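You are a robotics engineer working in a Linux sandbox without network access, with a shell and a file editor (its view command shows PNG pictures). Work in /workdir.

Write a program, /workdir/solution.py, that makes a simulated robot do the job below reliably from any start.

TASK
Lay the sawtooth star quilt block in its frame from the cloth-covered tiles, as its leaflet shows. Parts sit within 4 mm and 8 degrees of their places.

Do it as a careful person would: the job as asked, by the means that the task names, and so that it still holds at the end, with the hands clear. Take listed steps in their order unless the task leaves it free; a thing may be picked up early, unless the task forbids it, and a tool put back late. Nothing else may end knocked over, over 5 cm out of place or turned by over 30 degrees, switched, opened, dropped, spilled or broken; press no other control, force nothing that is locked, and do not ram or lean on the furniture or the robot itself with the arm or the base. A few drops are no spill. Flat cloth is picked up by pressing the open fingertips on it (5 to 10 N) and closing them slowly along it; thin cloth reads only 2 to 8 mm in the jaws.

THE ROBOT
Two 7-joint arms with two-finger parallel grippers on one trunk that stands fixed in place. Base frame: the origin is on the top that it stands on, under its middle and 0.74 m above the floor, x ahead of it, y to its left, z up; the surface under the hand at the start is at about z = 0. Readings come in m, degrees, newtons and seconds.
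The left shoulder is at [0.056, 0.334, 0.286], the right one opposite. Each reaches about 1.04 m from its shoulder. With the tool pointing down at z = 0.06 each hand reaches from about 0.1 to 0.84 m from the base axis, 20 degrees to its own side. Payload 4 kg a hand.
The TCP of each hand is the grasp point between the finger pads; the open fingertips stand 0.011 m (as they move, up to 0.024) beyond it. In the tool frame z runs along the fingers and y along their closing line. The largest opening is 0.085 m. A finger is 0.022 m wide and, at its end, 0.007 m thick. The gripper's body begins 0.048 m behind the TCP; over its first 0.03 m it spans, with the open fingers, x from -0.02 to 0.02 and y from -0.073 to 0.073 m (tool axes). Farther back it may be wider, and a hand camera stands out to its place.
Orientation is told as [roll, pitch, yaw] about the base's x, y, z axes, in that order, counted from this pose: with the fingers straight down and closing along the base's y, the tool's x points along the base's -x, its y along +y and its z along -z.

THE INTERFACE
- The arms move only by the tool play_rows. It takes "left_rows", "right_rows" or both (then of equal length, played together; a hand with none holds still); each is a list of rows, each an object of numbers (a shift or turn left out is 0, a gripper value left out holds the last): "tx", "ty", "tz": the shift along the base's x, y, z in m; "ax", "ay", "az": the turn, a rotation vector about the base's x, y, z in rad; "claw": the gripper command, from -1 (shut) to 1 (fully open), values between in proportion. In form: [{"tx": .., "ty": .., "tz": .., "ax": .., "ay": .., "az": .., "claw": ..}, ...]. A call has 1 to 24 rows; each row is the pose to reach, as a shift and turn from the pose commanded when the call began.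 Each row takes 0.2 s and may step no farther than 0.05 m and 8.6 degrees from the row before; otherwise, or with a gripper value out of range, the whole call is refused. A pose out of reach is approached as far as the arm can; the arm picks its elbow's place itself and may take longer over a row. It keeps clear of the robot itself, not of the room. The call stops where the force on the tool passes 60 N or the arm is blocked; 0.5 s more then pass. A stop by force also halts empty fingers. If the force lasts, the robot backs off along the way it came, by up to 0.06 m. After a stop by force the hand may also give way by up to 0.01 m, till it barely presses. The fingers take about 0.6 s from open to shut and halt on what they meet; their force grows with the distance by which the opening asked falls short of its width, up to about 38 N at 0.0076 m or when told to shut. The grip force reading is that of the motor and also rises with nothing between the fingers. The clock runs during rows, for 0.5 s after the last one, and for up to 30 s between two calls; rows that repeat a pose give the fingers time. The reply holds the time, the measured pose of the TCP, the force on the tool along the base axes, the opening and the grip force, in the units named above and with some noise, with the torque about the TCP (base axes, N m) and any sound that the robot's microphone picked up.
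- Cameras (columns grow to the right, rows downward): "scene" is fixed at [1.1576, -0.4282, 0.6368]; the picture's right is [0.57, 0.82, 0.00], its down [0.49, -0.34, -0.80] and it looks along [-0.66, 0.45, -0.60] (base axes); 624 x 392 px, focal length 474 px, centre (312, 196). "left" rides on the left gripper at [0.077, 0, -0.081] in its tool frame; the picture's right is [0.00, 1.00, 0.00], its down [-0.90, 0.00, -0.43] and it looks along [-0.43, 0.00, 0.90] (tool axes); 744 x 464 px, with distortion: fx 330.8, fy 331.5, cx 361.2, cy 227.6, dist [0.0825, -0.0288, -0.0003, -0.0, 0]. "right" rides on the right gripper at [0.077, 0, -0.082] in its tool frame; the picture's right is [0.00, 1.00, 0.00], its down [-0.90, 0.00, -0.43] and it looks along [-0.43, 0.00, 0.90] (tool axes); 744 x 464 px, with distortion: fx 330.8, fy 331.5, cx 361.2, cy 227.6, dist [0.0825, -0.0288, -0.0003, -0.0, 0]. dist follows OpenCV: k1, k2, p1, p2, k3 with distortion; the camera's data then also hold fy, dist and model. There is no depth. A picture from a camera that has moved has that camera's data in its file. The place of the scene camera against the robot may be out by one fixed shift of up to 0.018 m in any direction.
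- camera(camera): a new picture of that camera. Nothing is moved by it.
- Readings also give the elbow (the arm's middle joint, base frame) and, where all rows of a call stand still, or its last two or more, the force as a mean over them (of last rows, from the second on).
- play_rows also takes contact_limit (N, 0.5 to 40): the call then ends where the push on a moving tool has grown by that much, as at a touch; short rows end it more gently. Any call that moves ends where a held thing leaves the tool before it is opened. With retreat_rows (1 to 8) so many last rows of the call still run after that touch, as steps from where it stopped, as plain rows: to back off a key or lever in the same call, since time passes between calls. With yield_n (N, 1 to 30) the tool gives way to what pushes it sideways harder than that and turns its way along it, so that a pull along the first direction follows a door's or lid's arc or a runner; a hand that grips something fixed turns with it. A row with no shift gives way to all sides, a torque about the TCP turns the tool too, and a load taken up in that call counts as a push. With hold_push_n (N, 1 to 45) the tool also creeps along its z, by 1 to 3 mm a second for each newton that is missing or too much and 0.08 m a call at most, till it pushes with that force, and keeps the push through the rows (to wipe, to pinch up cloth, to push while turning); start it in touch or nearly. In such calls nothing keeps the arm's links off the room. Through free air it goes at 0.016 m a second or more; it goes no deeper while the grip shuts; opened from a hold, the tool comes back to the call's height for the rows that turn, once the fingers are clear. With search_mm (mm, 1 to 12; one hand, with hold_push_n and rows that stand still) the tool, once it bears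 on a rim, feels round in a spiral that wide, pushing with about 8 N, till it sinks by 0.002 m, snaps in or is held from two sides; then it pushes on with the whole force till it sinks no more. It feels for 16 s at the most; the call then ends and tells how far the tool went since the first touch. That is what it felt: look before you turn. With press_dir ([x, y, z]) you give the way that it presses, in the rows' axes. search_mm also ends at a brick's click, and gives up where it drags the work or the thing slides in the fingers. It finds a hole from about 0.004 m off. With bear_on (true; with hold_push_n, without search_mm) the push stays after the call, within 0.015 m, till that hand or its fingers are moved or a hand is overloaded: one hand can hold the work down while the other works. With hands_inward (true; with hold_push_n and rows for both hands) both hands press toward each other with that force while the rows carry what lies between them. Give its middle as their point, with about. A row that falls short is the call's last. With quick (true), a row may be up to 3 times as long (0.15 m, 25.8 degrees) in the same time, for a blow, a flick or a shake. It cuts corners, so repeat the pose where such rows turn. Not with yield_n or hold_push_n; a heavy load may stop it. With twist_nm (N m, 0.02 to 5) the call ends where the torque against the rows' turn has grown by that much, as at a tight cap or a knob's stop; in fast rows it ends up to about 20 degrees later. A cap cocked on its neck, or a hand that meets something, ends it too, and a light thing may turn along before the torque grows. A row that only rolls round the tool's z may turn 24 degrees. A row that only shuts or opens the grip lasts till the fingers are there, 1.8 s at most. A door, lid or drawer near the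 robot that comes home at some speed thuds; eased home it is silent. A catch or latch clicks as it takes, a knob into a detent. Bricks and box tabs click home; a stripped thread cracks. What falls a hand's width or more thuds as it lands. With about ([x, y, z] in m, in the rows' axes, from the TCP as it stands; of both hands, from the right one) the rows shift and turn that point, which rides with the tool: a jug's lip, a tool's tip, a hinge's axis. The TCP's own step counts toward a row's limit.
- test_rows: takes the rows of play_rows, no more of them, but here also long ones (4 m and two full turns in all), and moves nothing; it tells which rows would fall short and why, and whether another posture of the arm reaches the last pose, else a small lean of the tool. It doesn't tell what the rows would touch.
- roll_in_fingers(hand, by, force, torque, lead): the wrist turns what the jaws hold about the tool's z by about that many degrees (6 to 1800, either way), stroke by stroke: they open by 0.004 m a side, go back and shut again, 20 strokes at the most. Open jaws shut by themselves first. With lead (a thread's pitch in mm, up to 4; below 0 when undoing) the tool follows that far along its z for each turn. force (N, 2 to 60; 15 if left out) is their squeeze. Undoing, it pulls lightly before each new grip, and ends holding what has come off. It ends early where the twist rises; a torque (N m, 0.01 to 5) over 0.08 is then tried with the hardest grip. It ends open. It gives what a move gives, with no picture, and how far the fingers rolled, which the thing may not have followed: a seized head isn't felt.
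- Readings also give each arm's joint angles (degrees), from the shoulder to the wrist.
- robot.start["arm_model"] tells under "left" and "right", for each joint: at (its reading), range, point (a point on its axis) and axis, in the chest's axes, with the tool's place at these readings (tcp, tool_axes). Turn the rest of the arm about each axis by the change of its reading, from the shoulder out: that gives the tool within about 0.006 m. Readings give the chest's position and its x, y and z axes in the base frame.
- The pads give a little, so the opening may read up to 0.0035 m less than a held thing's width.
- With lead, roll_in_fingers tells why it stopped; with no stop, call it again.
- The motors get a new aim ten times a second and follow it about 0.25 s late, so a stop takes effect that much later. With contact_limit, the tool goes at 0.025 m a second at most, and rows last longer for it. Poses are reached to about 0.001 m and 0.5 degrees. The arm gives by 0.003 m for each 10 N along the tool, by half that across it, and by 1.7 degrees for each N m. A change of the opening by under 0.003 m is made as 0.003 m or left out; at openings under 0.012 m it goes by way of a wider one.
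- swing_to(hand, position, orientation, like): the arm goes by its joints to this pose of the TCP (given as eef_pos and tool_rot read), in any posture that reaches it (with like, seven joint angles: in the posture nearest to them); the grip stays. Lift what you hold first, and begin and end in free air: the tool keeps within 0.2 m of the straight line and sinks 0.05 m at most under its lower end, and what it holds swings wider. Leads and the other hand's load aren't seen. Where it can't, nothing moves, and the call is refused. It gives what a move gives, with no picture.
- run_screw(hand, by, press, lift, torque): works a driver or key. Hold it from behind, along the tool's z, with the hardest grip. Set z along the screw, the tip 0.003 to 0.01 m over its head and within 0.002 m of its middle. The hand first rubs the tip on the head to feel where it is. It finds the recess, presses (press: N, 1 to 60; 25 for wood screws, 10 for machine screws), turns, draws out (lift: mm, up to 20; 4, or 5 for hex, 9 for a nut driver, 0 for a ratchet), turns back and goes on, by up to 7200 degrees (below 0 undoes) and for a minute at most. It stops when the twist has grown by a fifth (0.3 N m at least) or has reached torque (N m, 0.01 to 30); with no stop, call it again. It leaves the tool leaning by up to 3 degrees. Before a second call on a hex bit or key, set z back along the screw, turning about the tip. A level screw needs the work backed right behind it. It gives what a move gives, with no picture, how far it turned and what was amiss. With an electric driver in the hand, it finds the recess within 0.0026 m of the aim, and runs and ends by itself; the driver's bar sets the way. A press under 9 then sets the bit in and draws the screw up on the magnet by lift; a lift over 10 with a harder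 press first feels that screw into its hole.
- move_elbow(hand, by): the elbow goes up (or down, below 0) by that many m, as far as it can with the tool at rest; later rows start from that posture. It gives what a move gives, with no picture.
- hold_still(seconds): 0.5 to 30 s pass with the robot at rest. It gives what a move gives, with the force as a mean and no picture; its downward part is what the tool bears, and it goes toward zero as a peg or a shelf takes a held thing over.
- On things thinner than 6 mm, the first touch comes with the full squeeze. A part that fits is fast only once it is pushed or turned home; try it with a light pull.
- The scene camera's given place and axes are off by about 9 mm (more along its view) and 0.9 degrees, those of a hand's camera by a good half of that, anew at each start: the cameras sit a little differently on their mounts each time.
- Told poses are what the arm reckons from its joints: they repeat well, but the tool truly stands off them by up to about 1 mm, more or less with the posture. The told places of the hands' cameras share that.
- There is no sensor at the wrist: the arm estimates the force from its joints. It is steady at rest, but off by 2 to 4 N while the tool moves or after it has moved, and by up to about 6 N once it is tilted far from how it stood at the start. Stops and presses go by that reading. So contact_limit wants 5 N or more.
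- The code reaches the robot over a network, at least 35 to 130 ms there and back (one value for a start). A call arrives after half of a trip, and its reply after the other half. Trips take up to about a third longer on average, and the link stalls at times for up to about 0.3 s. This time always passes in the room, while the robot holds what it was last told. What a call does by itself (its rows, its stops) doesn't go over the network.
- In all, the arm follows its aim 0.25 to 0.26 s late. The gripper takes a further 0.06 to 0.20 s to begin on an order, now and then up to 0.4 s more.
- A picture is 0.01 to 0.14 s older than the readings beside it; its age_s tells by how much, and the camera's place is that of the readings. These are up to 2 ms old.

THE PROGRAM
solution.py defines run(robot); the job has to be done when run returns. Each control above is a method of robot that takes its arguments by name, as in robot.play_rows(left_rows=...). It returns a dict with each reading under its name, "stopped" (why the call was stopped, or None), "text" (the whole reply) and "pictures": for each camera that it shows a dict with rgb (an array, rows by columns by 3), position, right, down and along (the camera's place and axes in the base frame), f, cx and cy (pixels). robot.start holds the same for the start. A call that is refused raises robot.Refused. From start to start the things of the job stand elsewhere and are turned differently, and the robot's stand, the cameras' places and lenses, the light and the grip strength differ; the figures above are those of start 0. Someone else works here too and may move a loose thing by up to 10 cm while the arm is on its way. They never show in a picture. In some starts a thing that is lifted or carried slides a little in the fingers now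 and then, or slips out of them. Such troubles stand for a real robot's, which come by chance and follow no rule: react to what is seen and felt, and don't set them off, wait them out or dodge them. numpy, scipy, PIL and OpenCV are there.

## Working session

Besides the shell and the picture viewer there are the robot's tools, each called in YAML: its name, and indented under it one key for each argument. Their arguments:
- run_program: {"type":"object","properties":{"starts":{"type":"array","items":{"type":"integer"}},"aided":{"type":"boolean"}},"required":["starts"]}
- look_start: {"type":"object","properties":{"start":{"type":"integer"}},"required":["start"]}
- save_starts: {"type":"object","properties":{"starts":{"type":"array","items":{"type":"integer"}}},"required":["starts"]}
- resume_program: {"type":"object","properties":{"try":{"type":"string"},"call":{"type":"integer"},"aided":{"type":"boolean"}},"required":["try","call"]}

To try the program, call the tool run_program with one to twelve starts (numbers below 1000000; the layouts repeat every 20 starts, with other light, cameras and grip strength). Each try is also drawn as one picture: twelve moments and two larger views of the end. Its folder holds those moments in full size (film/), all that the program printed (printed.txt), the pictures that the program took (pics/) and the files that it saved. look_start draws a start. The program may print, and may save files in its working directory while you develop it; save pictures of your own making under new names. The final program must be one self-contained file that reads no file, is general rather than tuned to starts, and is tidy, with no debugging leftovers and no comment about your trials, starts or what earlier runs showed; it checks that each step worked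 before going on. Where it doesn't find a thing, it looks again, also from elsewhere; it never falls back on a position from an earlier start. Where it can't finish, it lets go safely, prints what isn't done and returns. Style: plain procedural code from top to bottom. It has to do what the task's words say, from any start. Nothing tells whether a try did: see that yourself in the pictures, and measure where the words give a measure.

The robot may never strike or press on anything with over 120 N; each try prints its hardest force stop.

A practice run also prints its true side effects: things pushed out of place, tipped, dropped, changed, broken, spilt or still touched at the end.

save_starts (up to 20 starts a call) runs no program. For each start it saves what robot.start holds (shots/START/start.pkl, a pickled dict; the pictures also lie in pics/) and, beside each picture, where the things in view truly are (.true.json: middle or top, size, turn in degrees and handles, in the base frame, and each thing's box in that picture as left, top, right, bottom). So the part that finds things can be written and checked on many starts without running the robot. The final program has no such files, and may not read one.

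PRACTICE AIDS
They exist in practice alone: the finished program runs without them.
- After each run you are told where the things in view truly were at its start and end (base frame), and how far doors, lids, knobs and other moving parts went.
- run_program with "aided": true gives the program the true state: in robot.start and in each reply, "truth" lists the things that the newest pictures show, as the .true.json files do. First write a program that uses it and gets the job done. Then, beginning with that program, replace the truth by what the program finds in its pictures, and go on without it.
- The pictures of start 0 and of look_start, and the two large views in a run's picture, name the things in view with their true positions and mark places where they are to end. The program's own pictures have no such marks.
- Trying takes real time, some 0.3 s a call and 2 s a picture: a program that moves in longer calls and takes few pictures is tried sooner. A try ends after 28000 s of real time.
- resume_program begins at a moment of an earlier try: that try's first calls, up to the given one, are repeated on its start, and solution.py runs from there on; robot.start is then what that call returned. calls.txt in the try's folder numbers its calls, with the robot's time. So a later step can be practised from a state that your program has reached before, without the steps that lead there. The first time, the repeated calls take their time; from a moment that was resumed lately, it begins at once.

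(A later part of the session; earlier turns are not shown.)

```bash
cd /workdir && sed -n 1,330p src/p2_vision.py
```

```text
# ---------------------------------------------------------------- pictures

FELT, LIGHT, GREEN, BROWN, RED, BLUE, YELLOW, WOOD, PALE, DARK, UNSEEN = range(11)
CLOTH = {"blue": [BLUE], "cream": [PALE, WOOD], "red": [RED], "yellow": [YELLOW]}

# How much each colour speaks for a surface.
LIKENESS = {
    #                    felt light green brown red  blue yellow wood pale dark unseen
    "blue":   np.float32([-.6, -.2, -1., -1., -1., 1.0, -1., -.6, 0.5, 0.1, 0]),
    "cream":  np.float32([-.8, 0.2, -1., 0.3, -.5, -.7, -1., 0.7, 1.0, 0.0, 0]),
    "red":    np.float32([-1., -1., -1., -.3, 1.0, -1., -1., -.7, -.8, 0.1, 0]),
    "yellow": np.float32([-1., -.7, -1., -.3, -1., -1., 1.0, 0.3, 0.2, 0.1, 0]),
    "knob":   np.float32([-1., -.4, -1., 0.1, -.7, -1., 0.0, 1.3, 0.4, 0.0, 0]),
    "frame":  np.float32([-1., -1., -1., 1.0, 0.0, 0.0, 0.0, 0.0, 0.0, 0.3, 0]),
    "board":  np.float32([1.0, 1.0, -1., 0.0, 0.0, 0.0, 0.0, 0.0, 0.0, 0.0, 0]),
    "paper":  np.float32([0.6, 0.8, -1., 1.0, 0.6, 0.6, 0.6, 1.0, 1.0, 0.3, 0]),
    "table":  np.float32([0.0, 0.0, 1.0, -.5, 0.0, 0.0, 0.0, -.5, -1., 0.0, 0]),
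}
# The mean likeness of a tile that is seen well.
GOOD_AGREEMENT = {"blue": 0.6, "cream": 0.66, "red": 0.68, "yellow": 0.68}

# What is learnt about the camera in this run: the felt's colour and the error of its mount.
camera = SimpleNamespace(felt=None, shift=np.zeros(3), twist=np.eye(3))

# What is known of the room. The tiles are those lying about or laid, without the one in the hand.
# Also noted: the grasps that have failed, and whether something may have shifted the tiles in the frame.
room = SimpleNamespace(table=None, board=None, leaflet=None, frame=None, tiles=[], failed=[], disturbed=False,
                       post=make_body("post", np.zeros(3), np.eye(3)))


def chroma(rgb):
    """Log red/green, log blue/green and log green of each pixel."""
    r, g, b = np.log(cv2.GaussianBlur(rgb.astype(np.float32), (0, 0), 0.9) + 4).transpose(2, 0, 1)
    return np.array([r - g, b - g, g])


def felt_colour(rgb):
    """The commonest near-grey colour of a picture of the board."""
    pixels = chroma(rgb).reshape(3, -1).T
    pixels = pixels[pixels[:, 2] > np.percentile(pixels[:, 2], 35)]
    grey = np.array([0.0, -0.05, 0.0])
    for radius in (0.2, 0.12, 0.07, 0.04, 0.03):
        near = pixels[np.abs(pixels[:, :2] - grey[:2]).max(axis=1) < radius]
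        grey = np.median(near, axis=0)
    return np.r_[grey[:2], np.percentile(near[:, 2], 70)]


def colour_labels(rgb):
    """Names each pixel's colour, judged against the felt's."""
    raw_a, raw_b, level = chroma(rgb)
    a, b = raw_a - camera.felt[0], raw_b - camera.felt[1]
    grey = level[(np.abs(a) < 0.025) & (np.abs(b) < 0.03) & (np.abs(level - camera.felt[2]) < 0.4)]
    felt = camera.felt[2]
    if grey.size > 8000:
        felt = np.clip(np.percentile(grey, 70), felt - 0.12, felt + 0.12)
    white = max(min(np.log(240), felt + 0.28), np.percentile(level, 99.95))
    pale = level - felt > min(0.3, 0.68 * (white - felt))
    # What is burnt out has lost the light's colour cast.
    burnt = np.clip((level - white + 0.14) / 0.07, 0, 1) * pale
    a, b, level = a + camera.felt[0] * burnt, b + camera.felt[1] * burnt, level - felt
    rules = [(RED, (a > 0.27) & (b > 0.02 - 0.3 * a)),
             (DARK, level < -1.5),
             (YELLOW, (b < -0.28 - 0.7 * a) & (a > -0.08)),
             (GREEN, (a < -0.07) & (b < -0.04)),
             (BLUE, (b > 0.06) & (a < -0.02) & (raw_b > np.where(level > 0.05, 0.02, -0.1))),
             (BROWN, (a > 0.05) & (a + b > 0.01) & (a + level < 0.25)),
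             (WOOD, (a > 0.03) & (a - b > 0.27)),
             (PALE, pale | ((a > 0.025) & (a - b > 0.08))),
             (LIGHT, level > 0.07)]
    return np.select([rule for _, rule in rules], [name for name, _ in rules], FELT).astype(np.uint8)


def develop(raw, tool_p, tool_R, width):
    """Turns a hand camera's picture into an undistorted one with a colour label for each pixel."""
    K = np.array([[raw["f"], 0, raw["cx"]], [0, raw["fy"], raw["cy"]], [0, 0, 1]])
    rows, columns = raw["rgb"].shape[:2]
    u, v = cv2.initUndistortRectifyMap(K, np.array(raw["dist"]), None, K, (columns, rows), cv2.CV_32FC1)
    rgb = cv2.remap(raw["rgb"], u, v, cv2.INTER_CUBIC, borderMode=cv2.BORDER_REPLICATE)
    if camera.felt is None:
        camera.felt = felt_colour(rgb)
    colours = colour_labels(rgb)
    colours[(u < 2) | (v < 2) | (u > columns - 3) | (v > rows - 3)] = UNSEEN
    picture = SimpleNamespace(rgb=rgb, colours=colours, K=K, told_p=np.array(raw["position"]),
                              told_R=np.c_[raw["right"], raw["down"], raw["along"]],
                              tool=make_body("tool", tool_p, tool_R), width=width)
    aim(picture)
    return picture


def aim(picture):
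    """Sets the picture's corrected camera pose and blanks out the fingers."""
    picture.p = picture.told_p + picture.told_R @ camera.shift
    picture.R = picture.told_R @ camera.twist
    picture.labels = picture.colours.copy()
    inner, tip = picture.width / 2, finger_reach(picture.width)
    pad = [(12 * MM, inner - 0.7 * MM, inner + 8 * MM, tip + 1 * MM),
           (12 * MM, inner - 0.7 * MM, inner + 16 * MM, tip - 38 * MM)]
    links = [(15 * MM, inner - 1 * MM, inner + 24 * MM, tip - 36 * MM), (22 * MM, 0, 75 * MM, -48 * MM)]
    for side in (-1, 1):
        for part in (pad, links):
            corners = [(x, side * y, z) for half, *ys, z in part for x in (-half, half) for y in ys]
            paint(picture.labels, project(picture, placed(picture.tool, np.array(corners))), UNSEEN)


def paint(image, corners, value):
    hull = cv2.convexHull(np.round(np.clip(corners, -2e4, 2e4) * 8).astype(np.int32))
    cv2.fillConvexPoly(image, hull, value, shift=3)


def project(picture, points):
    local = (points - picture.p) @ picture.R
    return local[..., :2] / np.maximum(local[..., 2:], 0.01) * picture.K.diagonal()[:2] + picture.K[:2, 2]


def rays(picture, pixels):
    flat = (pixels - picture.K[:2, 2]) / picture.K.diagonal()[:2]
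    return np.concatenate([flat, np.ones_like(flat[..., :1])], axis=-1) @ picture.R.T


def labels_at(labels, pixels):
    u, v = np.moveaxis(np.round(pixels).astype(int), -1, 0)
    inside = (u >= 0) & (v >= 0) & (u < labels.shape[1]) & (v < labels.shape[0])
    return np.where(inside, labels[v * inside, u * inside], UNSEEN)


def labels_without(picture, bodies, sought=None):
    """The picture's labels with the given bodies blanked out; of the frame, only its walls.

    The strong colour of a sought kind of tile stays where it shows in front of the frame or of other kinds.
    """
    mask = np.zeros_like(picture.labels)
    for body in sorted(bodies, key=lambda body: body.kind in (sought, "leaflet")):
        for solid in SOLIDS[body.kind][:4]:
            corners = placed(body, solid)
            if body.kind == "leaflet" or ((corners - picture.p) @ picture.R[:, 2]).min() > 0.01:
                paint(mask, project(picture, corners), 2 if body.kind in (sought, "leaflet") else 1)
    mask = cv2.dilate(mask, np.ones((3, 3)))
    in_front = np.isin(picture.labels, [colour for colour in CLOTH.get(sought, []) if colour != WOOD])
    return np.where(mask > in_front, UNSEEN, picture.labels)


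def hidden(points, eye, body, grow):
    """Which points the body hides from the eye; grow is a margin for each of its solids."""
    start, end = (points - body.p) @ body.R, (eye - body.p) @ body.R
    result = np.zeros(len(points), bool)
    for planes, margin in zip(PLANES[body.kind], np.resize(grow, len(PLANES[body.kind]))):
        slope = (end - start) @ planes[:, :3].T + 1e-12
        t = (margin - start @ planes[:, :3].T - planes[:, 3]) / slope
        result |= np.where(slope < 0, t, 0).max(axis=1) < np.where(slope > 0, t, 1).min(axis=1)
    return result


def in_sight(points, picture, others):
    """Which points lie in the picture, clear of the fingers and of the other bodies."""
    seen = labels_at(picture.labels, project(picture, points)) != UNSEEN
    middle = points.mean(axis=0)
    for other in others:
        if other.kind not in OUTLINE:
            seen &= ~hidden(points, picture.p, other, -1.5 * MM)
        elif np.linalg.norm(np.cross(other.p - middle, unit(picture.p - middle))) < 0.2:
            seen &= ~hidden(points, picture.p, other, [-0.8 * MM, 1.5 * MM])
    return seen


# ---------------------------------------------------------------- fitting a body to its edges

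def knob_outline(eye):
    """Points and directions along the outline of a knob, for an eye in the tile's axes."""
    bearing = turn(UP, np.degrees(np.arctan2(eye[1], eye[0])))
    steep = np.hypot(eye[0], eye[1]) < eye[2] - KNOB_TOP
    around = np.c_[circle(1, 16), np.zeros(16)]
    around = around if steep else around[around[:, 0] * (eye[2] - KNOB_TOP) < -1e-6]
    inset = 0 if steep or eye[2] < 0 else CHAMFER
    points = list(around * (KNOB_RADIUS - inset) + UP * (KNOB_TOP - CHAMFER + inset))
    directions = list(np.cross(UP, around))
    if np.hypot(eye[0], eye[1]) > 0.25 * abs(eye[2]):
        for z in np.linspace(PLATE + 2 * MM, KNOB_TOP - 4 * MM, 6):
            points += [[0, -KNOB_RADIUS, z], [0, KNOB_RADIUS, z]]
            directions += [UP, UP]
    return np.reshape(points, (-1, 3)) @ bearing.T, np.reshape(directions, (-1, 3)) @ bearing.T


def visible_edges(body, picture, others):
    """The body's edge points in view: their places, their directions, and which are the knob's."""
    points, directions = EDGES[body.kind]
    eye = (picture.p - body.p) @ body.R
    margins = [-0.05 * MM, 1.2 * MM] if body.kind in OUTLINE else -0.05 * MM
    seen = ~hidden(placed(body, points), picture.p, body, margins)
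    gripped = picture.width < 15 * MM and np.linalg.norm(body.p - picture.tool.p) < 0.05 and body.kind in OUTLINE
    if body.kind != "leaflet" and not gripped:
        # The foot of a wall that is seen nearly edge-on can't be told from its top.
        top = FRAME_RIM if body.kind == "frame" else PLATE if eye[2] > 0 else 0
        wall = np.abs(np.sum(np.cross(directions, UP) * unit(eye - points), axis=1) * (points[:, 2] - top))
        seen &= (points[:, 2] == top) | (wall * picture.K[0, 0] / np.linalg.norm(eye) > 3.5)
    on_knob = np.zeros(len(points), bool)
    if body.kind in OUTLINE:
        knob, along = knob_outline(eye)
        points, directions = np.r_[points, knob], np.r_[directions, along]
        seen = np.r_[seen, ~hidden(placed(body, knob), picture.p, body, [1 * MM, -1])]
        on_knob = np.r_[on_knob, np.ones(len(knob), bool)]
    if gripped:
        # In the hand's shadow only the outline shows, not the edges that have the tile itself behind them.
        behind = placed(body, points + 0.1 * (points - eye))
        seen &= ~hidden(behind, picture.p, body, -0.2 * MM) | (on_knob & (points[:, :2] @ eye[:2] < 0))
    seen &= in_sight(placed(body, points), picture, others)
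    return points[seen], directions[seen], on_knob[seen]


def measure_edges(body, picture, others, reach):
    """Looks for each edge point up to reach pixels from where it is expected.

    Returns the points that were found, for each the plane through the camera in which it must lie
    (its normal, in the camera's axes, scaled to pixels), and how many points were looked for.
    """
    points, directions, on_knob = visible_edges(body, picture, others)
    if len(points) == 0:
        return points, points, 0
    world = placed(body, points)
    pixels = project(picture, world)
    along = unit(project(picture, world + 0.1 * MM * directions @ body.R.T) - pixels)
    across = along[:, ::-1] * [1, -1]
    inner = np.where(on_knob[:, None], UP * (KNOB_TOP - 4 * MM), UP * PLATE / 2)
    across *= np.where(np.sum((pixels - project(picture, placed(body, inner))) * across, 1) < 0, -1, 1)[:, None]

    steps = np.arange(-reach - 1.5, reach + 1.6, 0.5)
    line = pixels[:, None] + steps[:, None] * across[:, None]
    profile = sum(cv2.remap(picture.rgb, np.float32(line + side * along[:, None]), None, cv2.INTER_CUBIC)
                  .astype(float) for side in (-1.5, -0.5, 0.5, 1.5)) / 4
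    change = profile[:, :-3] - profile[:, 3:]
    contrast = np.linalg.norm(change, axis=2)
    if body.kind == "red" and tilt(body.R) < 40:
        # A bright neighbour would outshine the dark cloth, whose edge is where the redness falls.
        contrast = np.where(on_knob[:, None], contrast, 1.4 * np.maximum(change @ [1, -1, 0], 0))
    steps, line = steps[:-3] + 0.75, line[:, :-3] + 0.75 * across[:, None]

    weight = np.exp(-0.5 * (steps / reach) ** 2) * np.ones_like(contrast)
    if body.kind in OUTLINE:
        within = labels_at(picture.labels, line - 2 * across[:, None])
        likeness = np.where(on_knob[:, None], LIKENESS["knob"][within], LIKENESS[body.kind][within])
        weight *= np.clip(0.8 + 0.6 * likeness, 0.2, 1)
    peaks = np.zeros_like(contrast, bool)
    peaks[:, 1:-1] = (contrast[:, 1:-1] >= contrast[:, :-2]) & (contrast[:, 1:-1] > contrast[:, 2:])
    strength = contrast * weight * peaks
    row, best = np.arange(len(points)), np.clip(strength.argmax(axis=1), 1, len(steps) - 2)
    before, peak, after = (contrast[row, best + i] for i in (-1, 0, 1))
    offset = steps[best] + 0.25 * (before - after) / np.minimum(before - 2 * peak + after, -1e-6)
    found = strength[row, best] > np.clip(profile.max(axis=2).mean(axis=1) / 14, 4, 7)

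    marks = pixels + offset[:, None] * across
    normals = unit(np.cross(rays(picture, marks), rays(picture, marks + along)))
    scale = picture.K[0, 0] / ((world - picture.p) @ picture.R[:, 2])
    return points[found], (normals * scale[:, None] @ picture.R)[found], len(points)


def fit(body, pictures, others, slack, reaches=(5, 3, 2), mount_slack=None, axes=np.eye(3)):
    """Moves the body until its edges match the pictures; returns the share of edge points that do.

    slack tells how far the body may be from its present pose, along the axes and about them.
    With mount_slack, the camera's place on the hand is corrected as well.
    """
    p0, R0 = body.p.copy(), body.R.copy()
    basis = block_diag(axes, axes, np.eye(6))
    stiffness = basis / np.r_[slack, [1e-7] * 6 if mount_slack is None else mount_slack] ** 2 @ basis.T
    share = 0.0
    for reach in reaches:
        slopes, errors, sought = [], [], 0
        for picture in pictures:
            points, normals, count = measure_edges(body, picture, others, reach)
            arms = points @ body.R.T
            local, pull = (arms + body.p - picture.p) @ picture.R, normals @ picture.R.T
            slopes.append(np.c_[pull, np.radians(np.cross(arms, pull)),
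                                -normals, -np.radians(np.cross(local, normals))])
            errors.append(np.sum(local * normals, axis=1))
            sought += count
        if sought < 8:
            return 0.0
        J, error = np.vstack(slopes), np.concatenate(errors)
        drift, step = np.r_[body.p - p0, rotvec(body.R @ R0.T), np.zeros(6)], np.zeros(12)
        for spread in np.geomspace(reach, reach / 4, 8):
            weight = 1 / (1 + ((error + J @ step) / spread) ** 2) ** 2
            step = -np.linalg.solve(J.T * weight @ J + stiffness, J.T * weight @ error + stiffness @ drift)
        body.p, body.R = body.p + step[:3], turn(step[3:6], 1) @ body.R
        if mount_slack is not None:
            camera.shift, camera.twist = camera.shift + camera.twist @ step[6:9], camera.twist @ turn(step[9:], 1)
            for picture in pictures:
                aim(picture)
        share = np.sum(np.abs(error + J @ step) < np.maximum(0.9, 0.4 * MM * np.linalg.norm(J[:, :3], axis=1))) / sought
    return share


def slack_of(shift, lift, lean, yaw):
    return np.array([shift * MM, shift * MM, lift * MM, lean, lean, yaw])


FLAT_SLACK = slack_of(2, 0.01, 0.01, 4)


# ---------------------------------------------------------------- finding bodies

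def ground_grid(centre, half, cell, z):
    xs, ys = (centre[i] + np.arange(-round(half[i] / cell), round(half[i] / cell) + 1) * cell for i in (0, 1))
    return np.stack([*np.meshgrid(xs, ys), np.full((len(ys), len(xs)), z)], axis=-1)


def match_outline(kind, picture, labels, centre, span, rotations, foot):
    """Slides the body's silhouette over the labels, within span of centre, for each rotation.

    Returns (score, body) for each rotation, the best first. The body's lowest corner is at foot.
    """
    size = np.linalg.norm(CORNERS[kind], axis=1).max()
    cell, level = size / (40 if kind == "frame" else 22), foot + PLATE
    obliquity = gap(picture.p, centre) / (picture.p[2] - level)
    half = int((size + 1.2 * KNOB_TOP * min(obliquity, 1.5)) / cell) + 2
    grid = ground_grid(centre, [span + half * cell] * 2, cell, level)
    seen = labels_at(labels, project(picture, grid))
    scores = np.dstack([LIKENESS[kind][seen], LIKENESS["knob"][seen]])
    results = []
    for R in rotations:
        body = make_body(kind, [centre[0], centre[1], foot - (CORNERS[kind] @ R[2]).min()], R)
        body.p[:2] -= R[:2, 2] * PLATE
        template = np.zeros((2 * half + 1, 2 * half + 1, 2), np.float32)
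        parts = [(CORNERS[kind], (1, 0))] if kind == "frame" else list(zip(SOLIDS[kind], [(1, 0), (0, 1)]))
        for corners, value in parts if (picture.p - body.p) @ R[:, 2] > PLATE else parts[::-1]:
            sight = placed(body, corners) - picture.p
            shadow = picture.p[:2] + sight[:, :2] * (level - picture.p[2]) / sight[:, 2:]
            paint(template, (shadow - centre[:2]) / cell + half, value)
        _, score, _, (i, j) = cv2.minMaxLoc(cv2.matchTemplate(scores, template, cv2.TM_CCORR))
        body.p[:2] += grid[j + half, i + half, :2] - centre[:2]
```

```bash
cd /workdir && sed -n 331,640p src/p2_vision.py
```

```text
        results.append((score, body))
    return sorted(results, key=lambda result: -result[0])


def find_frame(picture, centre, span):
    """The frame as one picture shows it, or None."""
    for width, step in ((span, 6), (0.02, 2)):
        rotations = [turn(UP, a) for a in range(-45, 45, step)]
        frame = match_outline("frame", picture, picture.labels, centre, width, rotations, BOARD_TOP)[0][1]
        centre = frame.p
    rim = placed(frame, rim_points(SQUARE * (FRAME_OUTER + FRAME_INNER) / 2, FRAME_RIM, 5 * MM)[0])
    seen = labels_at(picture.labels, project(picture, rim))
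    return frame if np.sum(seen == BROWN) > max(30, 0.55 * np.sum(seen != UNSEEN)) else None


def calibrate(frame, pictures):
    """Corrects the camera's place on the hand from pictures of the frame from several sides."""
    corners = prism(SQUARE * FRAME_OUTER, 0, FRAME_RIM)[4:]
    slopes, errors = [], []
    for picture in pictures:
        seen = find_frame(picture, frame.p, 0.05)
        if seen is None:
            continue
        fit(seen, [picture], [], slack_of(8, 12, 1, 3), (16, 12, 8, 5, 3))
        seen.R = nearest_twin("frame", seen.R, frame.R)
        for lever, found in zip(corners @ frame.R.T, placed(seen, corners)):
            local = (lever + frame.p - picture.p) @ picture.R
            for normal in np.cross(unit(found - picture.p), [EX, EY]):
                own = normal @ picture.R
                slopes.append(np.r_[normal[:2], np.radians(np.cross(lever, normal)[2]),
                                    -own, -np.radians(np.cross(local, own))])
                errors.append(local @ own)
    if len(errors) < 24:
        return False
    damping = 0.5 * MM / np.array([1, 1, 90, 0.01, 0.01, 0.01, 1, 1, 1])
    step = np.linalg.lstsq(np.r_[slopes, np.diag(damping)], -np.r_[errors, np.zeros(9)], rcond=None)[0]
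    frame.p[:2] += step[:2]
    frame.R = turn(UP, step[2]) @ frame.R
    camera.shift, camera.twist = camera.shift + camera.twist @ step[3:6], camera.twist @ turn(step[6:], 1)
    for picture in pictures:
        aim(picture)
    return fit(frame, pictures, [], slack_of(5, 0.01, 0.01, 2), (6, 4, 3, 2, 2), slack_of(5, 5, 1, 1)) > 0.55


def nearest_twin(kind, R, reference):
    """Among the rotations in which the body looks the same as in R, the one nearest to reference."""
    return min((R @ turn(UP, a) for a in range(0, 360, PERIOD[kind])), key=lambda T: angle(T.T @ reference))


def best_level_pose(kind, marks, pictures, guesses):
    """The upright pose in which most marks (points, surface) show their surface's colours.

    Its quality is the mean likeness of the marks that are in view.
    """
    def scores(poses):
        total = np.zeros(len(poses))
        turns = Rotation.from_euler("z", poses[:, 2], degrees=True).as_matrix()
        for points, surface in marks:
            world = points @ turns.transpose(0, 2, 1) + (poses * [1, 1, 0])[:, None]
            for picture in pictures:
                total += LIKENESS[surface][labels_at(picture.labels, project(picture, world))].sum(axis=1)
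        return total

    poses = np.stack(np.meshgrid(*guesses), axis=-1).reshape(-1, 3)
    around = np.stack(np.meshgrid(*[np.arange(-2, 3)] * 3), axis=-1).reshape(-1, 3)
    for scale in (1, 1, 0.5, 0.5, 0.25, 0.25, 0.12, 0.06):
        poses = poses[scores(poses).argmax()] + around * scale * [0.01, 0.01, 2]
    value = scores(poses)
    x, y, yaw = poses[value >= value.max() - 1].mean(axis=0)
    body = make_body(kind, [x, y, 0], turn(UP, yaw))
    in_view = sum(np.sum(labels_at(picture.labels, project(picture, placed(body, points))) != UNSEEN)
                  for points, _ in marks for picture in pictures)
    body.quality = value.max() / max(in_view, 200)
    return body


def find_table(pictures):
    """The outline of the green table top."""
    grid = ground_grid([0.5, 0], [0.75, 0.7], 0.01, 0)
    seen = np.array([labels_at(picture.labels, project(picture, grid)) for picture in pictures])
    green = np.uint8(np.sum(seen == GREEN, axis=0) > 0.6 * np.sum(seen != UNSEEN, axis=0))
    green = cv2.morphologyEx(green, cv2.MORPH_OPEN, np.ones((5, 5)))
    return cv2.convexHull(np.float32(grid[green > 0][:, :2]))


def find_board(pictures, frame):
    margins = np.array([2, 6, 12, 25]) * MM
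    inside = np.vstack([rim_points(SQUARE * (BOARD_HALF - m), BOARD_TOP, 0.04)[0] for m in margins])
    outside = np.vstack([rim_points(SQUARE * (BOARD_HALF + m), BOARD_TOP, 0.04)[0] for m in margins])
    offsets = np.arange(-0.12, 0.121, 0.03)
    return best_level_pose("board", [(inside, "board"), (outside, "table")], pictures,
                           [frame.p[0] + offsets, frame.p[1] + offsets, np.arange(-15, 16, 5)])


def find_leaflet(pictures, board):
    """The leaflet stands along the board's left side and faces it."""
    across, card, table = np.linspace(-0.9, 0.9, 12) * CARD_HALF, [], []
    for margin in np.array([2, 6, 12, 22]) * MM:
        card += [(x, margin, 0) for x in across]
        table += [(x, 3 * MM - margin, 0) for x in across]
        card += [(side * (CARD_HALF - margin), y, 0) for side in (-1, 1) for y in (0.01, 0.03, 0.05, 0.07)]
        table += [placed(CARD, np.array([side * (CARD_HALF + margin), y, 0]))
                  for side in (-1, 1) for y in (0.01, 0.03, 0.05, 0.07)]
    marks = [(placed(CARD, np.array(card)), "paper"), (np.array(table), "table")]
    leaflet = best_level_pose("leaflet", marks, pictures, [
        board.p[0] + np.arange(-0.3, 0.31, 0.03), board.p[1] + np.arange(0.14, 0.3, 0.012), np.arange(-20, 21, 4)])
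    fit(leaflet, pictures, [], slack_of(4, 0.01, 0.01, 1), (6, 4, 2))
    return leaflet


def surface_points(kind):
    """Points on a tile's plate with the normals there, and the same for its knob, whose normals are left at 0."""
    outline = OUTLINE[kind]
    face = np.vstack([rim_points(outline * scale, 0, 4 * MM)[0] for scale in (0.9, 0.7)])
    side, along = rim_points(outline, PLATE / 2, 4 * MM)
    normals = np.r_[np.tile(-UP, (len(face), 1)), np.tile(UP, (len(face), 1)), np.cross(along, UP)]
    knob = np.r_[prism(circle(KNOB_RADIUS, 10), 14 * MM, 20 * MM), prism(circle(3 * MM, 6), KNOB_TOP, KNOB_TOP)]
    return (np.r_[face, face + PLATE * UP, side], normals), (knob, 0 * knob)


SURFACE = {kind: surface_points(kind) for kind in OUTLINE}


def agreement(tile, picture, others):
    """How well the picture's colours match the tile (-1 to 1), and the share of it that is in view."""
    total, seen_area, area = 0.0, 0.0, 0.0
    sight = unit((picture.p - tile.p) @ tile.R)
    for (points, normals), surface in zip(SURFACE[tile.kind], (tile.kind, "knob")):
        world = placed(tile, points)
        weight = np.where(normals.any(axis=1), np.maximum(normals @ sight, 0), 0.7)
        weight *= ~hidden(world, picture.p, tile, -0.3 * MM)
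        seen = weight * in_sight(world, picture, others)
        total += LIKENESS[surface][labels_at(picture.labels, project(picture, world))] @ seen
        seen_area, area = seen_area + seen.sum(), area + weight.sum()
    return total / max(seen_area, 1), seen_area / area


def views_of(tile, pictures, others, most=4):
    """The nearest pictures that have most of the tile in view."""
    near = sorted((p for p in pictures if np.linalg.norm(p.p - tile.p) < 0.55),
                  key=lambda p: np.linalg.norm(p.p - tile.p))
    return [p for p in near if agreement(tile, p, others)[1] > 0.55][:most]


def tile_rotations(kind, leans):
    """Rotations that cover all ways for a tile to lie with its knob at these angles to the vertical."""
    period = PERIOD[kind]
    for lean in leans:
        if lean == 0:
            yield from (turn(UP, a) for a in range(0, period, 10))
        else:
            for heading in range(0, 360, 45 if lean < 30 else 24):
                for spin in range(0, period, 15 if lean < 30 else 22):
                    yield turn(UP, heading) @ turn(EX, lean) @ turn(UP, spin)


def depths(points, body):
    """How far each point lies outside the body; below 0, inside."""
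    own = (points - body.p) @ body.R
    return np.min([(own @ planes[:, :3].T + planes[:, 3]).max(axis=1) for planes in PLANES[body.kind]], axis=0)


def cuts_into(tile, other):
    rim = placed(tile, rim_points(OUTLINE[tile.kind], PLATE / 2, 4 * MM)[0])
    return gap(tile.p, other.p) < 0.15 and np.sum(depths(rim, other) < -2.8 * MM) > 2


def ground_height(p):
    """The height of what lies under a point: the frame's floor, the board or the table."""
    if np.all(np.abs((p - room.frame.p) @ room.frame.R)[:2] < FRAME_INNER):
        return BOARD_TOP + FRAME_FLOOR
    return BOARD_TOP if np.all(np.abs((p - room.board.p) @ room.board.R)[:2] < BOARD_HALF) else 0.0


def laid_flat(tile, way=UP):
    """The tile flat on the ground, to which it comes along this way."""
    return make_body(tile.kind, tile.p + way * (ground_height(tile.p) - tile.p[2]) / way[2], levelled(tile.R))


def rate(tile, pictures, others, slack):
    """Fits the tile to the pictures and notes how well it matches them, from 0 to 1."""
    share = fit(tile, pictures, others, slack, (3, 2))
    sight = unit(np.mean([picture.p for picture in pictures], axis=0) - tile.p)
    if tilt(tile.R) < 9:
        flat = laid_flat(tile, sight)
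        flat_share = fit(flat, pictures, others, FLAT_SLACK, (3, 2))
        nearly_flat = tilt(tile.R) < 4 and abs(flat.p[2] - tile.p[2]) < 5 * MM
        if flat_share > share - (0.25 if nearly_flat else 0.06):
            tile.p, tile.R, share = flat.p, flat.R, flat_share
    # A tile that all but touches the ground rests on it.
    height = min(corner[2] - ground_height(corner) for corner in corners_of(tile))
    if abs(height) < 3.5 * MM:
        tile.p = tile.p - sight * height / sight[2]
    colours, in_view = np.transpose([agreement(tile, picture, others) for picture in pictures])
    resting = -4 * MM < corners_of(tile)[:, 2].min() < 0.045 and on_table(tile.p)
    resting &= tilt(tile.R) < 165
    colours = np.clip(colours.mean() / GOOD_AGREEMENT[tile.kind], 0, 1)
    tile.quality = share * colours * min(1, in_view.max() / 0.6) * resting
    tile.quality *= 0.6 if any(cuts_into(tile, other) for other in others) else 1
    tile.views = pictures


def refit(tile, picture, others):
    """Corrects a tile's place from one close picture, which tells little of its height and its tilt."""
    slack = FLAT_SLACK if tilt(tile.R) < 1 else slack_of(2, 0.25, 1.5, 4)
    farther = shifted(tile, 0)
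    fit(farther, [picture], others, slack, (8, 5))
    for guess in (tile, farther):
        rate(guess, [picture], others, slack)
    if farther.quality > tile.quality:
        vars(tile).update(vars(farther))


def at_best_height(tile, picture, pictures, others):
    """Raises the tile along one picture's line of sight to where the other pictures show its colours best."""
    sight = (picture.p - tile.p) / (picture.p[2] - tile.p[2])
    views = [view for view in views_of(tile, pictures, []) if view is not picture]
    rise = max(np.arange(0, 28, 4.5) * MM, key=lambda rise: -3 * rise + sum(
        np.prod(agreement(shifted(tile, rise * sight), view, others)) for view in views))
    return shifted(tile, rise * sight)


def identify(kind, spot, pictures, others, leans):
    """The tile that fits best at a spot of its colour."""
    picture, radius = spot.picture, np.linalg.norm(OUTLINE[kind], axis=1).max()
    matches = match_outline(kind, picture, labels_without(picture, others, kind), spot.p, 0.7 * radius,
                            tile_rotations(kind, leans), spot.p[2] - PLATE)
    reach = round(2 + 2.5 * MM * picture.K[0, 0] / np.linalg.norm(picture.p - spot.p))
    tried, tiles = [], []
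    for _, tile in matches[:150]:
        if any(angle(nearest_twin(kind, tile.R, R).T @ R) < 25 for R in tried):
            continue
        tried.append(tile.R)
        if gap(tile.p, room.frame.p) < 1.5 * FRAME_OUTER:
            tile = at_best_height(tile, picture, pictures, others)
        fit(tile, [picture], others, slack_of(4, 3, 8, 10), (reach, reach, 3))
        views = views_of(tile, pictures, others) or [picture]
        fit(tile, views, others, slack_of(4, 4, 10, 10), (7, 5, 4))
        rate(tile, views, others, slack_of(3, 3, 8, 8))
        tile.quality *= 0.75 if tilt(tile.R) > 100 and len(views) == 1 else 1
        tiles.append(tile)
        if len(tiles) == (3 if max(leans) < 30 else 10) or (tile.quality > 0.86 and len(views) > 1):
            break
    return max(tiles, key=lambda tile: tile.quality)


def on_table(point):
    """Whether the point lies within the table top that the pictures have shown."""
    return cv2.pointPolygonTest(room.table, (point[0], point[1]), True) > 0.012


def colour_spots(kind, picture, bodies):
    """Places on the table where the picture has a tile's worth of the kind's colour."""
    labels = labels_without(picture, bodies, kind)
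    mask = np.uint8(np.isin(labels, CLOTH[kind]))
    mask = cv2.morphologyEx(mask, cv2.MORPH_OPEN, np.ones((2, 2)))
    mask = cv2.morphologyEx(mask, cv2.MORPH_CLOSE, np.ones((7, 7)))
    thickness = cv2.distanceTransform(mask, cv2.DIST_L2, 3)
    _, parts, stats, centres = cv2.connectedComponentsWithStats(np.uint8(thickness > 2.2))
    for i in np.flatnonzero(stats[1:, cv2.CC_STAT_AREA] > 20) + 1:
        ray = rays(picture, centres[i])
        for top in (BOARD_TOP + FRAME_RIM, BOARD_TOP / 2 + PLATE):
            depth = (top - picture.p[2]) / min(ray[2], -1e-6)
            point, pixel = picture.p + ray * depth, depth / picture.K[0, 0]
            if np.abs((point - room.frame.p) @ room.frame.R)[:2].max() < FRAME_OUTER:
                break
        if depth > 0.5 or not on_table(point):
            continue
        part = cv2.dilate(np.uint8(parts == i), np.ones((5, 5)))
        size = part.sum() * pixel ** 2 / cv2.contourArea(np.float32(OUTLINE[kind]))
        cut_off = np.mean(picture.labels[cv2.dilate(part, np.ones((11, 11))) > part] == UNSEEN)
        if 0.25 < size < 5 and thickness[parts == i].max() * pixel > 3.5 * MM:
            cost = np.linalg.norm(ray) * depth + cut_off + 0.1 * max(0, 0.8 - size)
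            yield SimpleNamespace(picture=picture, p=point, cost=cost)


def find_tiles(kind, wanted, pictures, bodies):
    """Up to so many tiles of a kind that the pictures show besides the known bodies, best first."""
    sure, doubtful = [], []
    for leans in ((0,), (20,), (45, 70, 90, 108), (128, 152)):
        spots = [spot for picture in pictures for spot in colour_spots(kind, picture, bodies + sure)]
        tried = []
        for spot in sorted(spots, key=lambda spot: spot.cost):
            if len(sure) == wanted or len(tried) == 2 * wanted + 8:
                break
            if sum(gap(spot.p, p) < 0.03 for p in tried) >= 2 or any(covers(tile, spot) for tile in sure):
                continue
            tile = identify(kind, spot, pictures, bodies + sure, leans)
            convincing = tile.quality > (0.7 if len(tile.views) > 1 else 0.8)
            if convincing and not any(same_place(tile, other) for other in sure):
                sure.append(tile)
            else:
                tried.append(spot.p)
                doubtful.append(tile)
    for tile in sorted(doubtful, key=lambda tile: -tile.quality * min(len(tile.views), 1.5)):
        if len(sure) < wanted and tile.quality > 0.4 and not any(same_place(tile, other) for other in sure):
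            sure.append(tile)
    return sure


def covers(tile, spot):
    return hidden(spot.p[None] - 0.05 * unit(spot.picture.p - spot.p), spot.picture.p, tile, 2 * MM)[0]


def same_place(a, b):
    return np.linalg.norm(placed(a, PLATE * UP) - placed(b, PLATE * UP)) < 0.018
```

```bash
cd /workdir && cat src/p3_motion.py
```

```text
# ---------------------------------------------------------------- the arm

SHOULDER, UPPER_ARM, FOREARM, WRIST = np.array([0.06, -0.33, 0.2857]), 0.4208, 0.3143, 0.3095
DOWN = np.diag([1.0, -1.0, -1.0])
OPEN = 0.085
CAMERA_PLACE = np.array([0.077, 0, -0.081])

# The right arm: its last readings, its TCP as measured and as commanded, and the held tile in the tool's axes.
arm = SimpleNamespace(robot=None, reading=None, tool=None, command=None, width=OPEN, held=None)


class Setback(Exception):
    """A step did not work; the program takes a new look and goes on from what it then sees."""


def pointing(yaw, lean=0, bearing=None):
    """A tool rotation: the camera's side faces yaw, and the fingers lean toward bearing."""
    axis = turn(UP, yaw if bearing is None else bearing) @ -EY
    return turn(axis, lean) @ turn(UP, yaw) @ DOWN


def tool_pose(p, R):
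    return make_body("tool", p, R)


def lean_and_yaw(R):
    """Splits a tool rotation into the rotation vector of its lean and its yaw."""
    upright = levelled(R @ DOWN)
    return rotvec(R @ DOWN @ upright.T), np.degrees(np.arctan2(upright[1, 0], upright[0, 0]))


def joint_angles(pose):
    """The right arm's joint angles for a tool pose, with the elbow straight up."""
    d = pose.p - WRIST * pose.R[:, 2] - SHOULDER
    elbow = np.arccos(np.clip((d @ d - UPPER_ARM ** 2 - FOREARM ** 2) / (2 * UPPER_ARM * FOREARM), -1, 1))
    swing = np.arctan2(d[1], d[0])
    bend = np.arctan2(FOREARM * np.sin(elbow), UPPER_ARM + FOREARM * np.cos(elbow))
    pitch = np.arctan2(np.hypot(d[0], d[1]), d[2]) - bend
    M = Rotation.from_euler("ZY", [swing, pitch + elbow]).as_matrix().T @ pose.R * [-1, -1, 1]
    return np.degrees([swing, pitch, 0, elbow, -np.arctan2(M[1, 2], M[0, 2]),
                       np.arccos(np.clip(M[2, 2], -1, 1)), -np.arctan2(M[2, 1], -M[2, 0])])


def joint_room(pose):
    """How many degrees the joints are from their ends, or from a stretched elbow or wrist."""
    q = joint_angles(pose)
    return min(q[3] - 10, 144 - q[3], 128 - abs(q[4]), q[5] - 8, 115 - q[5], 160 - abs(q[6]))


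def note(reply):
    R = Rotation.from_euler("xyz", reply["right_tool_rot"], degrees=True).as_matrix() * [-1, 1, -1]
    arm.reading, arm.tool, arm.width = reply, tool_pose(reply["right_eef_pos"], R), reply["right_width"]


def held_tile():
    return [] if arm.held is None else [compose(arm.tool, arm.held)]


def bodies_besides(*bodies):
    everything = [room.frame, room.leaflet] + room.tiles
    return [b for b in everything if b is not None and not any(b is other for other in bodies)]


def ask(control, **arguments):
    """Calls one of the robot's controls and returns its reply."""
    try:
        return getattr(arm.robot, control)(**arguments)
    except arm.robot.Refused as refusal:
        raise Setback(f"{control} was refused: {refusal}") from None


def look():
    return develop(ask("camera", camera="right")["pictures"]["right"], arm.tool.p, arm.tool.R, arm.width)


# ---------------------------------------------------------------- keeping clear

def hand_boxes(width, held=None):
    """Boxes that hold the hand, as lower and upper corners in the tool's axes."""
    half, tip = width / 2 / MM, finger_reach(width) / MM
    boxes = MM * np.array([[[back, -side, low], [front, side, high]] for back, front, side, low, high in (
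        (-11, 11, half + 7, tip - 38, tip),                     # pads
        (-7.5, 7.5, half + 13, tip - 38, tip - 5.5),            # their brackets
        (-9, 9, half + 21, tip - 45, tip - 24),
        (-21, 21, min(half + 36, 76), -48, tip - 38),           # links
        (-22, 22, min(half + 60, 77), -80, -44),
        (-54, 50, 48, -380, -76),                               # body and wrist
        (40, 100, 25, -110, -60),                               # camera
        (40, 98, 50, -180, -108))])
    if held is not None:
        boxes = np.r_[boxes, [[corners_of(held).min(axis=0), corners_of(held).max(axis=0)]]]
    return boxes


def obstacles(near, without=None):
    """What the hand must keep clear of around some points: a cloud of points and the large bodies."""
    bodies = bodies_besides(without) + [b for b in (room.board, room.post) if b is not None]
    cloud = np.vstack([placed(body, CLOUD[body.kind]) for body in bodies])
    distance = np.linalg.norm(cloud[:, None, :2] - np.reshape(near, (-1, 3))[:, :2], axis=2).min(axis=1)
    return SimpleNamespace(cloud=cloud[distance < 0.16 + 2 * cloud[:, 2]],
                           large=[body for body in bodies if body.kind not in OUTLINE])


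def clearance(pose, width, around, held=None):
    """The least distance from the hand to the obstacles and the table; below 0 they collide."""
    boxes = hand_boxes(width, held)
    local = (around.cloud - pose.p) @ pose.R
    local = local[np.abs(local[:, :2]).max(axis=1) < 0.13]
    beyond = np.maximum(boxes[:, :1] - local, local - boxes[:, 1:])
    least = (np.linalg.norm(np.maximum(beyond, 0), axis=2) + np.minimum(beyond.max(axis=2), 0)).min(initial=0.03)
    picks = np.array(np.meshgrid([0, 1], [0, 1], [0, 1])).reshape(3, 8).T
    points = boxes[:8, picks, [0, 1, 2]].reshape(-1, 3)
    points = placed(pose, points if held is None else np.r_[points, corners_of(held)])
    return min(least, points[:, 2].min(), *(depths(points, body).min() for body in around.large))


# ---------------------------------------------------------------- moving

def line(start, goal, step=0.04):
    """Poses from start to goal, with the yaw going the way round that the last joint allows."""
    (lean0, yaw0), (lean1, yaw1) = lean_and_yaw(start.R), lean_and_yaw(goal.R)
    q0, q1 = joint_angles(start), joint_angles(goal)
    wrist = arm.reading["right_joint angles"][6] if start is arm.command else q0[6]
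    yaw1 += 360 * np.round((q1[6] + q1[0] - q0[0] - wrist - yaw1 + yaw0) / 360)
    turning = abs(yaw1 - yaw0) + np.linalg.norm(lean1 - lean0)
    count = int(max(np.linalg.norm(goal.p - start.p) / step, turning / 7.8)) + 1
    return [tool_pose(start.p + (goal.p - start.p) * f,
                      turn(lean0 + (lean1 - lean0) * f, 1) @ turn(UP, yaw0 + (yaw1 - yaw0) * f) @ DOWN)
            for f in np.arange(1, count + 1) / count]


def rows_for(poses, width=None):
    """The rows that lead through the poses; their turns go on counting past half a circle."""
    rows, before = [], np.zeros(3)
    for pose in poses:
        short = rotvec(pose.R @ arm.command.R.T)
        before = min((short, short - 360 * unit(short)), key=lambda v: np.linalg.norm(v - before))
        values = np.r_[pose.p - arm.command.p, np.radians(before)].tolist()
        rows.append(dict(zip(("tx", "ty", "tz", "ax", "ay", "az"), values)))
    return rows if width is None else [dict(row, claw=2 * width / OPEN - 1) for row in rows]


def follow(poses, width=None, touch=None):
    """Takes the tool through the poses. With touch (N) it ends early where it meets something."""
    limit = {} if touch is None else {"contact_limit": touch}
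    for first in range(0, len(poses), 21):
        part = poses[first:first + 21]
        note(ask("play_rows", right_rows=rows_for(part, width), **limit))
        arm.command = arm.tool if arm.reading["stopped"] else part[-1]
        if arm.held is not None and arm.width < 4 * MM:
            raise Setback("the tile slipped out of the fingers")
        if arm.reading["stopped"]:
            if touch is None:
                raise Setback(arm.reading["stopped"])
            return
        if touch is None and np.linalg.norm(arm.tool.p - arm.command.p) > 8 * MM:
            raise Setback("the arm fell short")


def move(*goals, touch=None):
    """Goes straight from goal to goal."""
    poses, step = [arm.command], 0.03 if touch is None else 5 * MM
    for goal in goals:
        poses += line(poses[-1], goal, step)
    follow(poses[1:] + poses[-1:], touch=touch)


def set_fingers(width):
    note(ask("play_rows", right_rows=rows_for([arm.command] * 4, width)))


def in_reach(way, then):
    """Asks the robot whether it can go this way from where it is, and on through the poses then."""
    chosen = way[::-1][::len(way) // 21 + 1][::-1] + list(then)
    try:
        return "every row is in reach" in ask("test_rows", right_rows=rows_for(chosen))["text"]
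    except Setback:
        return False


def easy_pose(pose):
    """An upright pose in the open, as near as may be to the given one."""
    p = np.clip(pose.p, [0.3, -0.2, 0.14], [0.62, 0.02, 0.25])
    swing = np.degrees(np.arctan2(*(p - SHOULDER)[1::-1]))
    return tool_pose(p, pointing(swing + np.clip(joint_angles(pose)[6], -140, 140)))


def routes(start, goal, width, held):
    """Collision-free ways between two poses, those with the fewest stops first."""
    easy = [easy_pose(start), easy_pose(goal)]
    around = obstacles(np.r_[np.linspace(start.p, goal.p, 6), [pose.p for pose in easy]])
    needed = min(8 * MM, *(clearance(pose, width, around, held) - 1 * MM for pose in (start, goal)))
    room_needed = min(0, joint_room(start) - 3)
    legs = {}

    def leg(a, b):
        if (id(a), id(b)) not in legs:
            poses = line(a, b)
            clear = all(joint_room(pose) > room_needed and clearance(pose, width, around, held) > needed
                        for pose in poses)
            legs[id(a), id(b)] = poses if clear else []
        return legs[id(a), id(b)]

    # Either end may be left upward, ahead or to the right.
    exits = [[[]] + [[shifted(end, shift)] for shift in ([0, 0, 0.04], [0.15, 0, 0.02], [0, -0.1, 0.02])]
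             for end in (start, goal)]
    ways = [[start, *out, *between, *into, goal]
            for between, out, into in product(([], easy[1:], easy[:1], easy), *exits)]
    for way in sorted(ways, key=len):
        if all(leg(a, b) for a, b in zip(way, way[1:])):
            yield [pose for a, b in zip(way, way[1:]) for pose in leg(a, b)]


def travel(goal, width=None, then=()):
    """Goes to the goal by a clear way, if from there the poses then are in reach too. Tells whether it did."""
    if joint_room(goal) < 0:
        return False
    for poses in islice(routes(arm.command, goal, max(arm.width, width or 0), arm.held), 10):
        if in_reach(poses, then):
            follow(poses + [goal], width)
            # In free air the tool stands where it is commanded, which keeps the reckoning from drifting.
            trust = 1 if np.linalg.norm(arm.tool.p - goal.p) > 1.5 * MM else 0.15
            arm.command = tool_pose(goal.p + trust * (arm.tool.p - goal.p),
                                    turn(rotvec(arm.tool.R @ goal.R.T), trust) @ goal.R)
            return True
    return False


def park_left_arm():
    """Lifts the left hand over the leaflet and swings it out to the side."""
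    rise = max(0.39 - arm.reading["left_eef_pos"][2], 0)
    note(ask("play_rows", left_rows=[{"tz": rise * i / 6} for i in range(1, 7)]))
    mirrored = joint_angles(tool_pose([0.2, -0.62, 0.39], pointing(-60)))
    note(ask("swing_to", hand="left", position=[0.2, 0.62, 0.39], orientation=[0, 0, -120], like=mirrored.tolist()))
    if arm.reading["left_eef_pos"][1] < 0.5:
        raise Setback("the left arm is still in the way")
```

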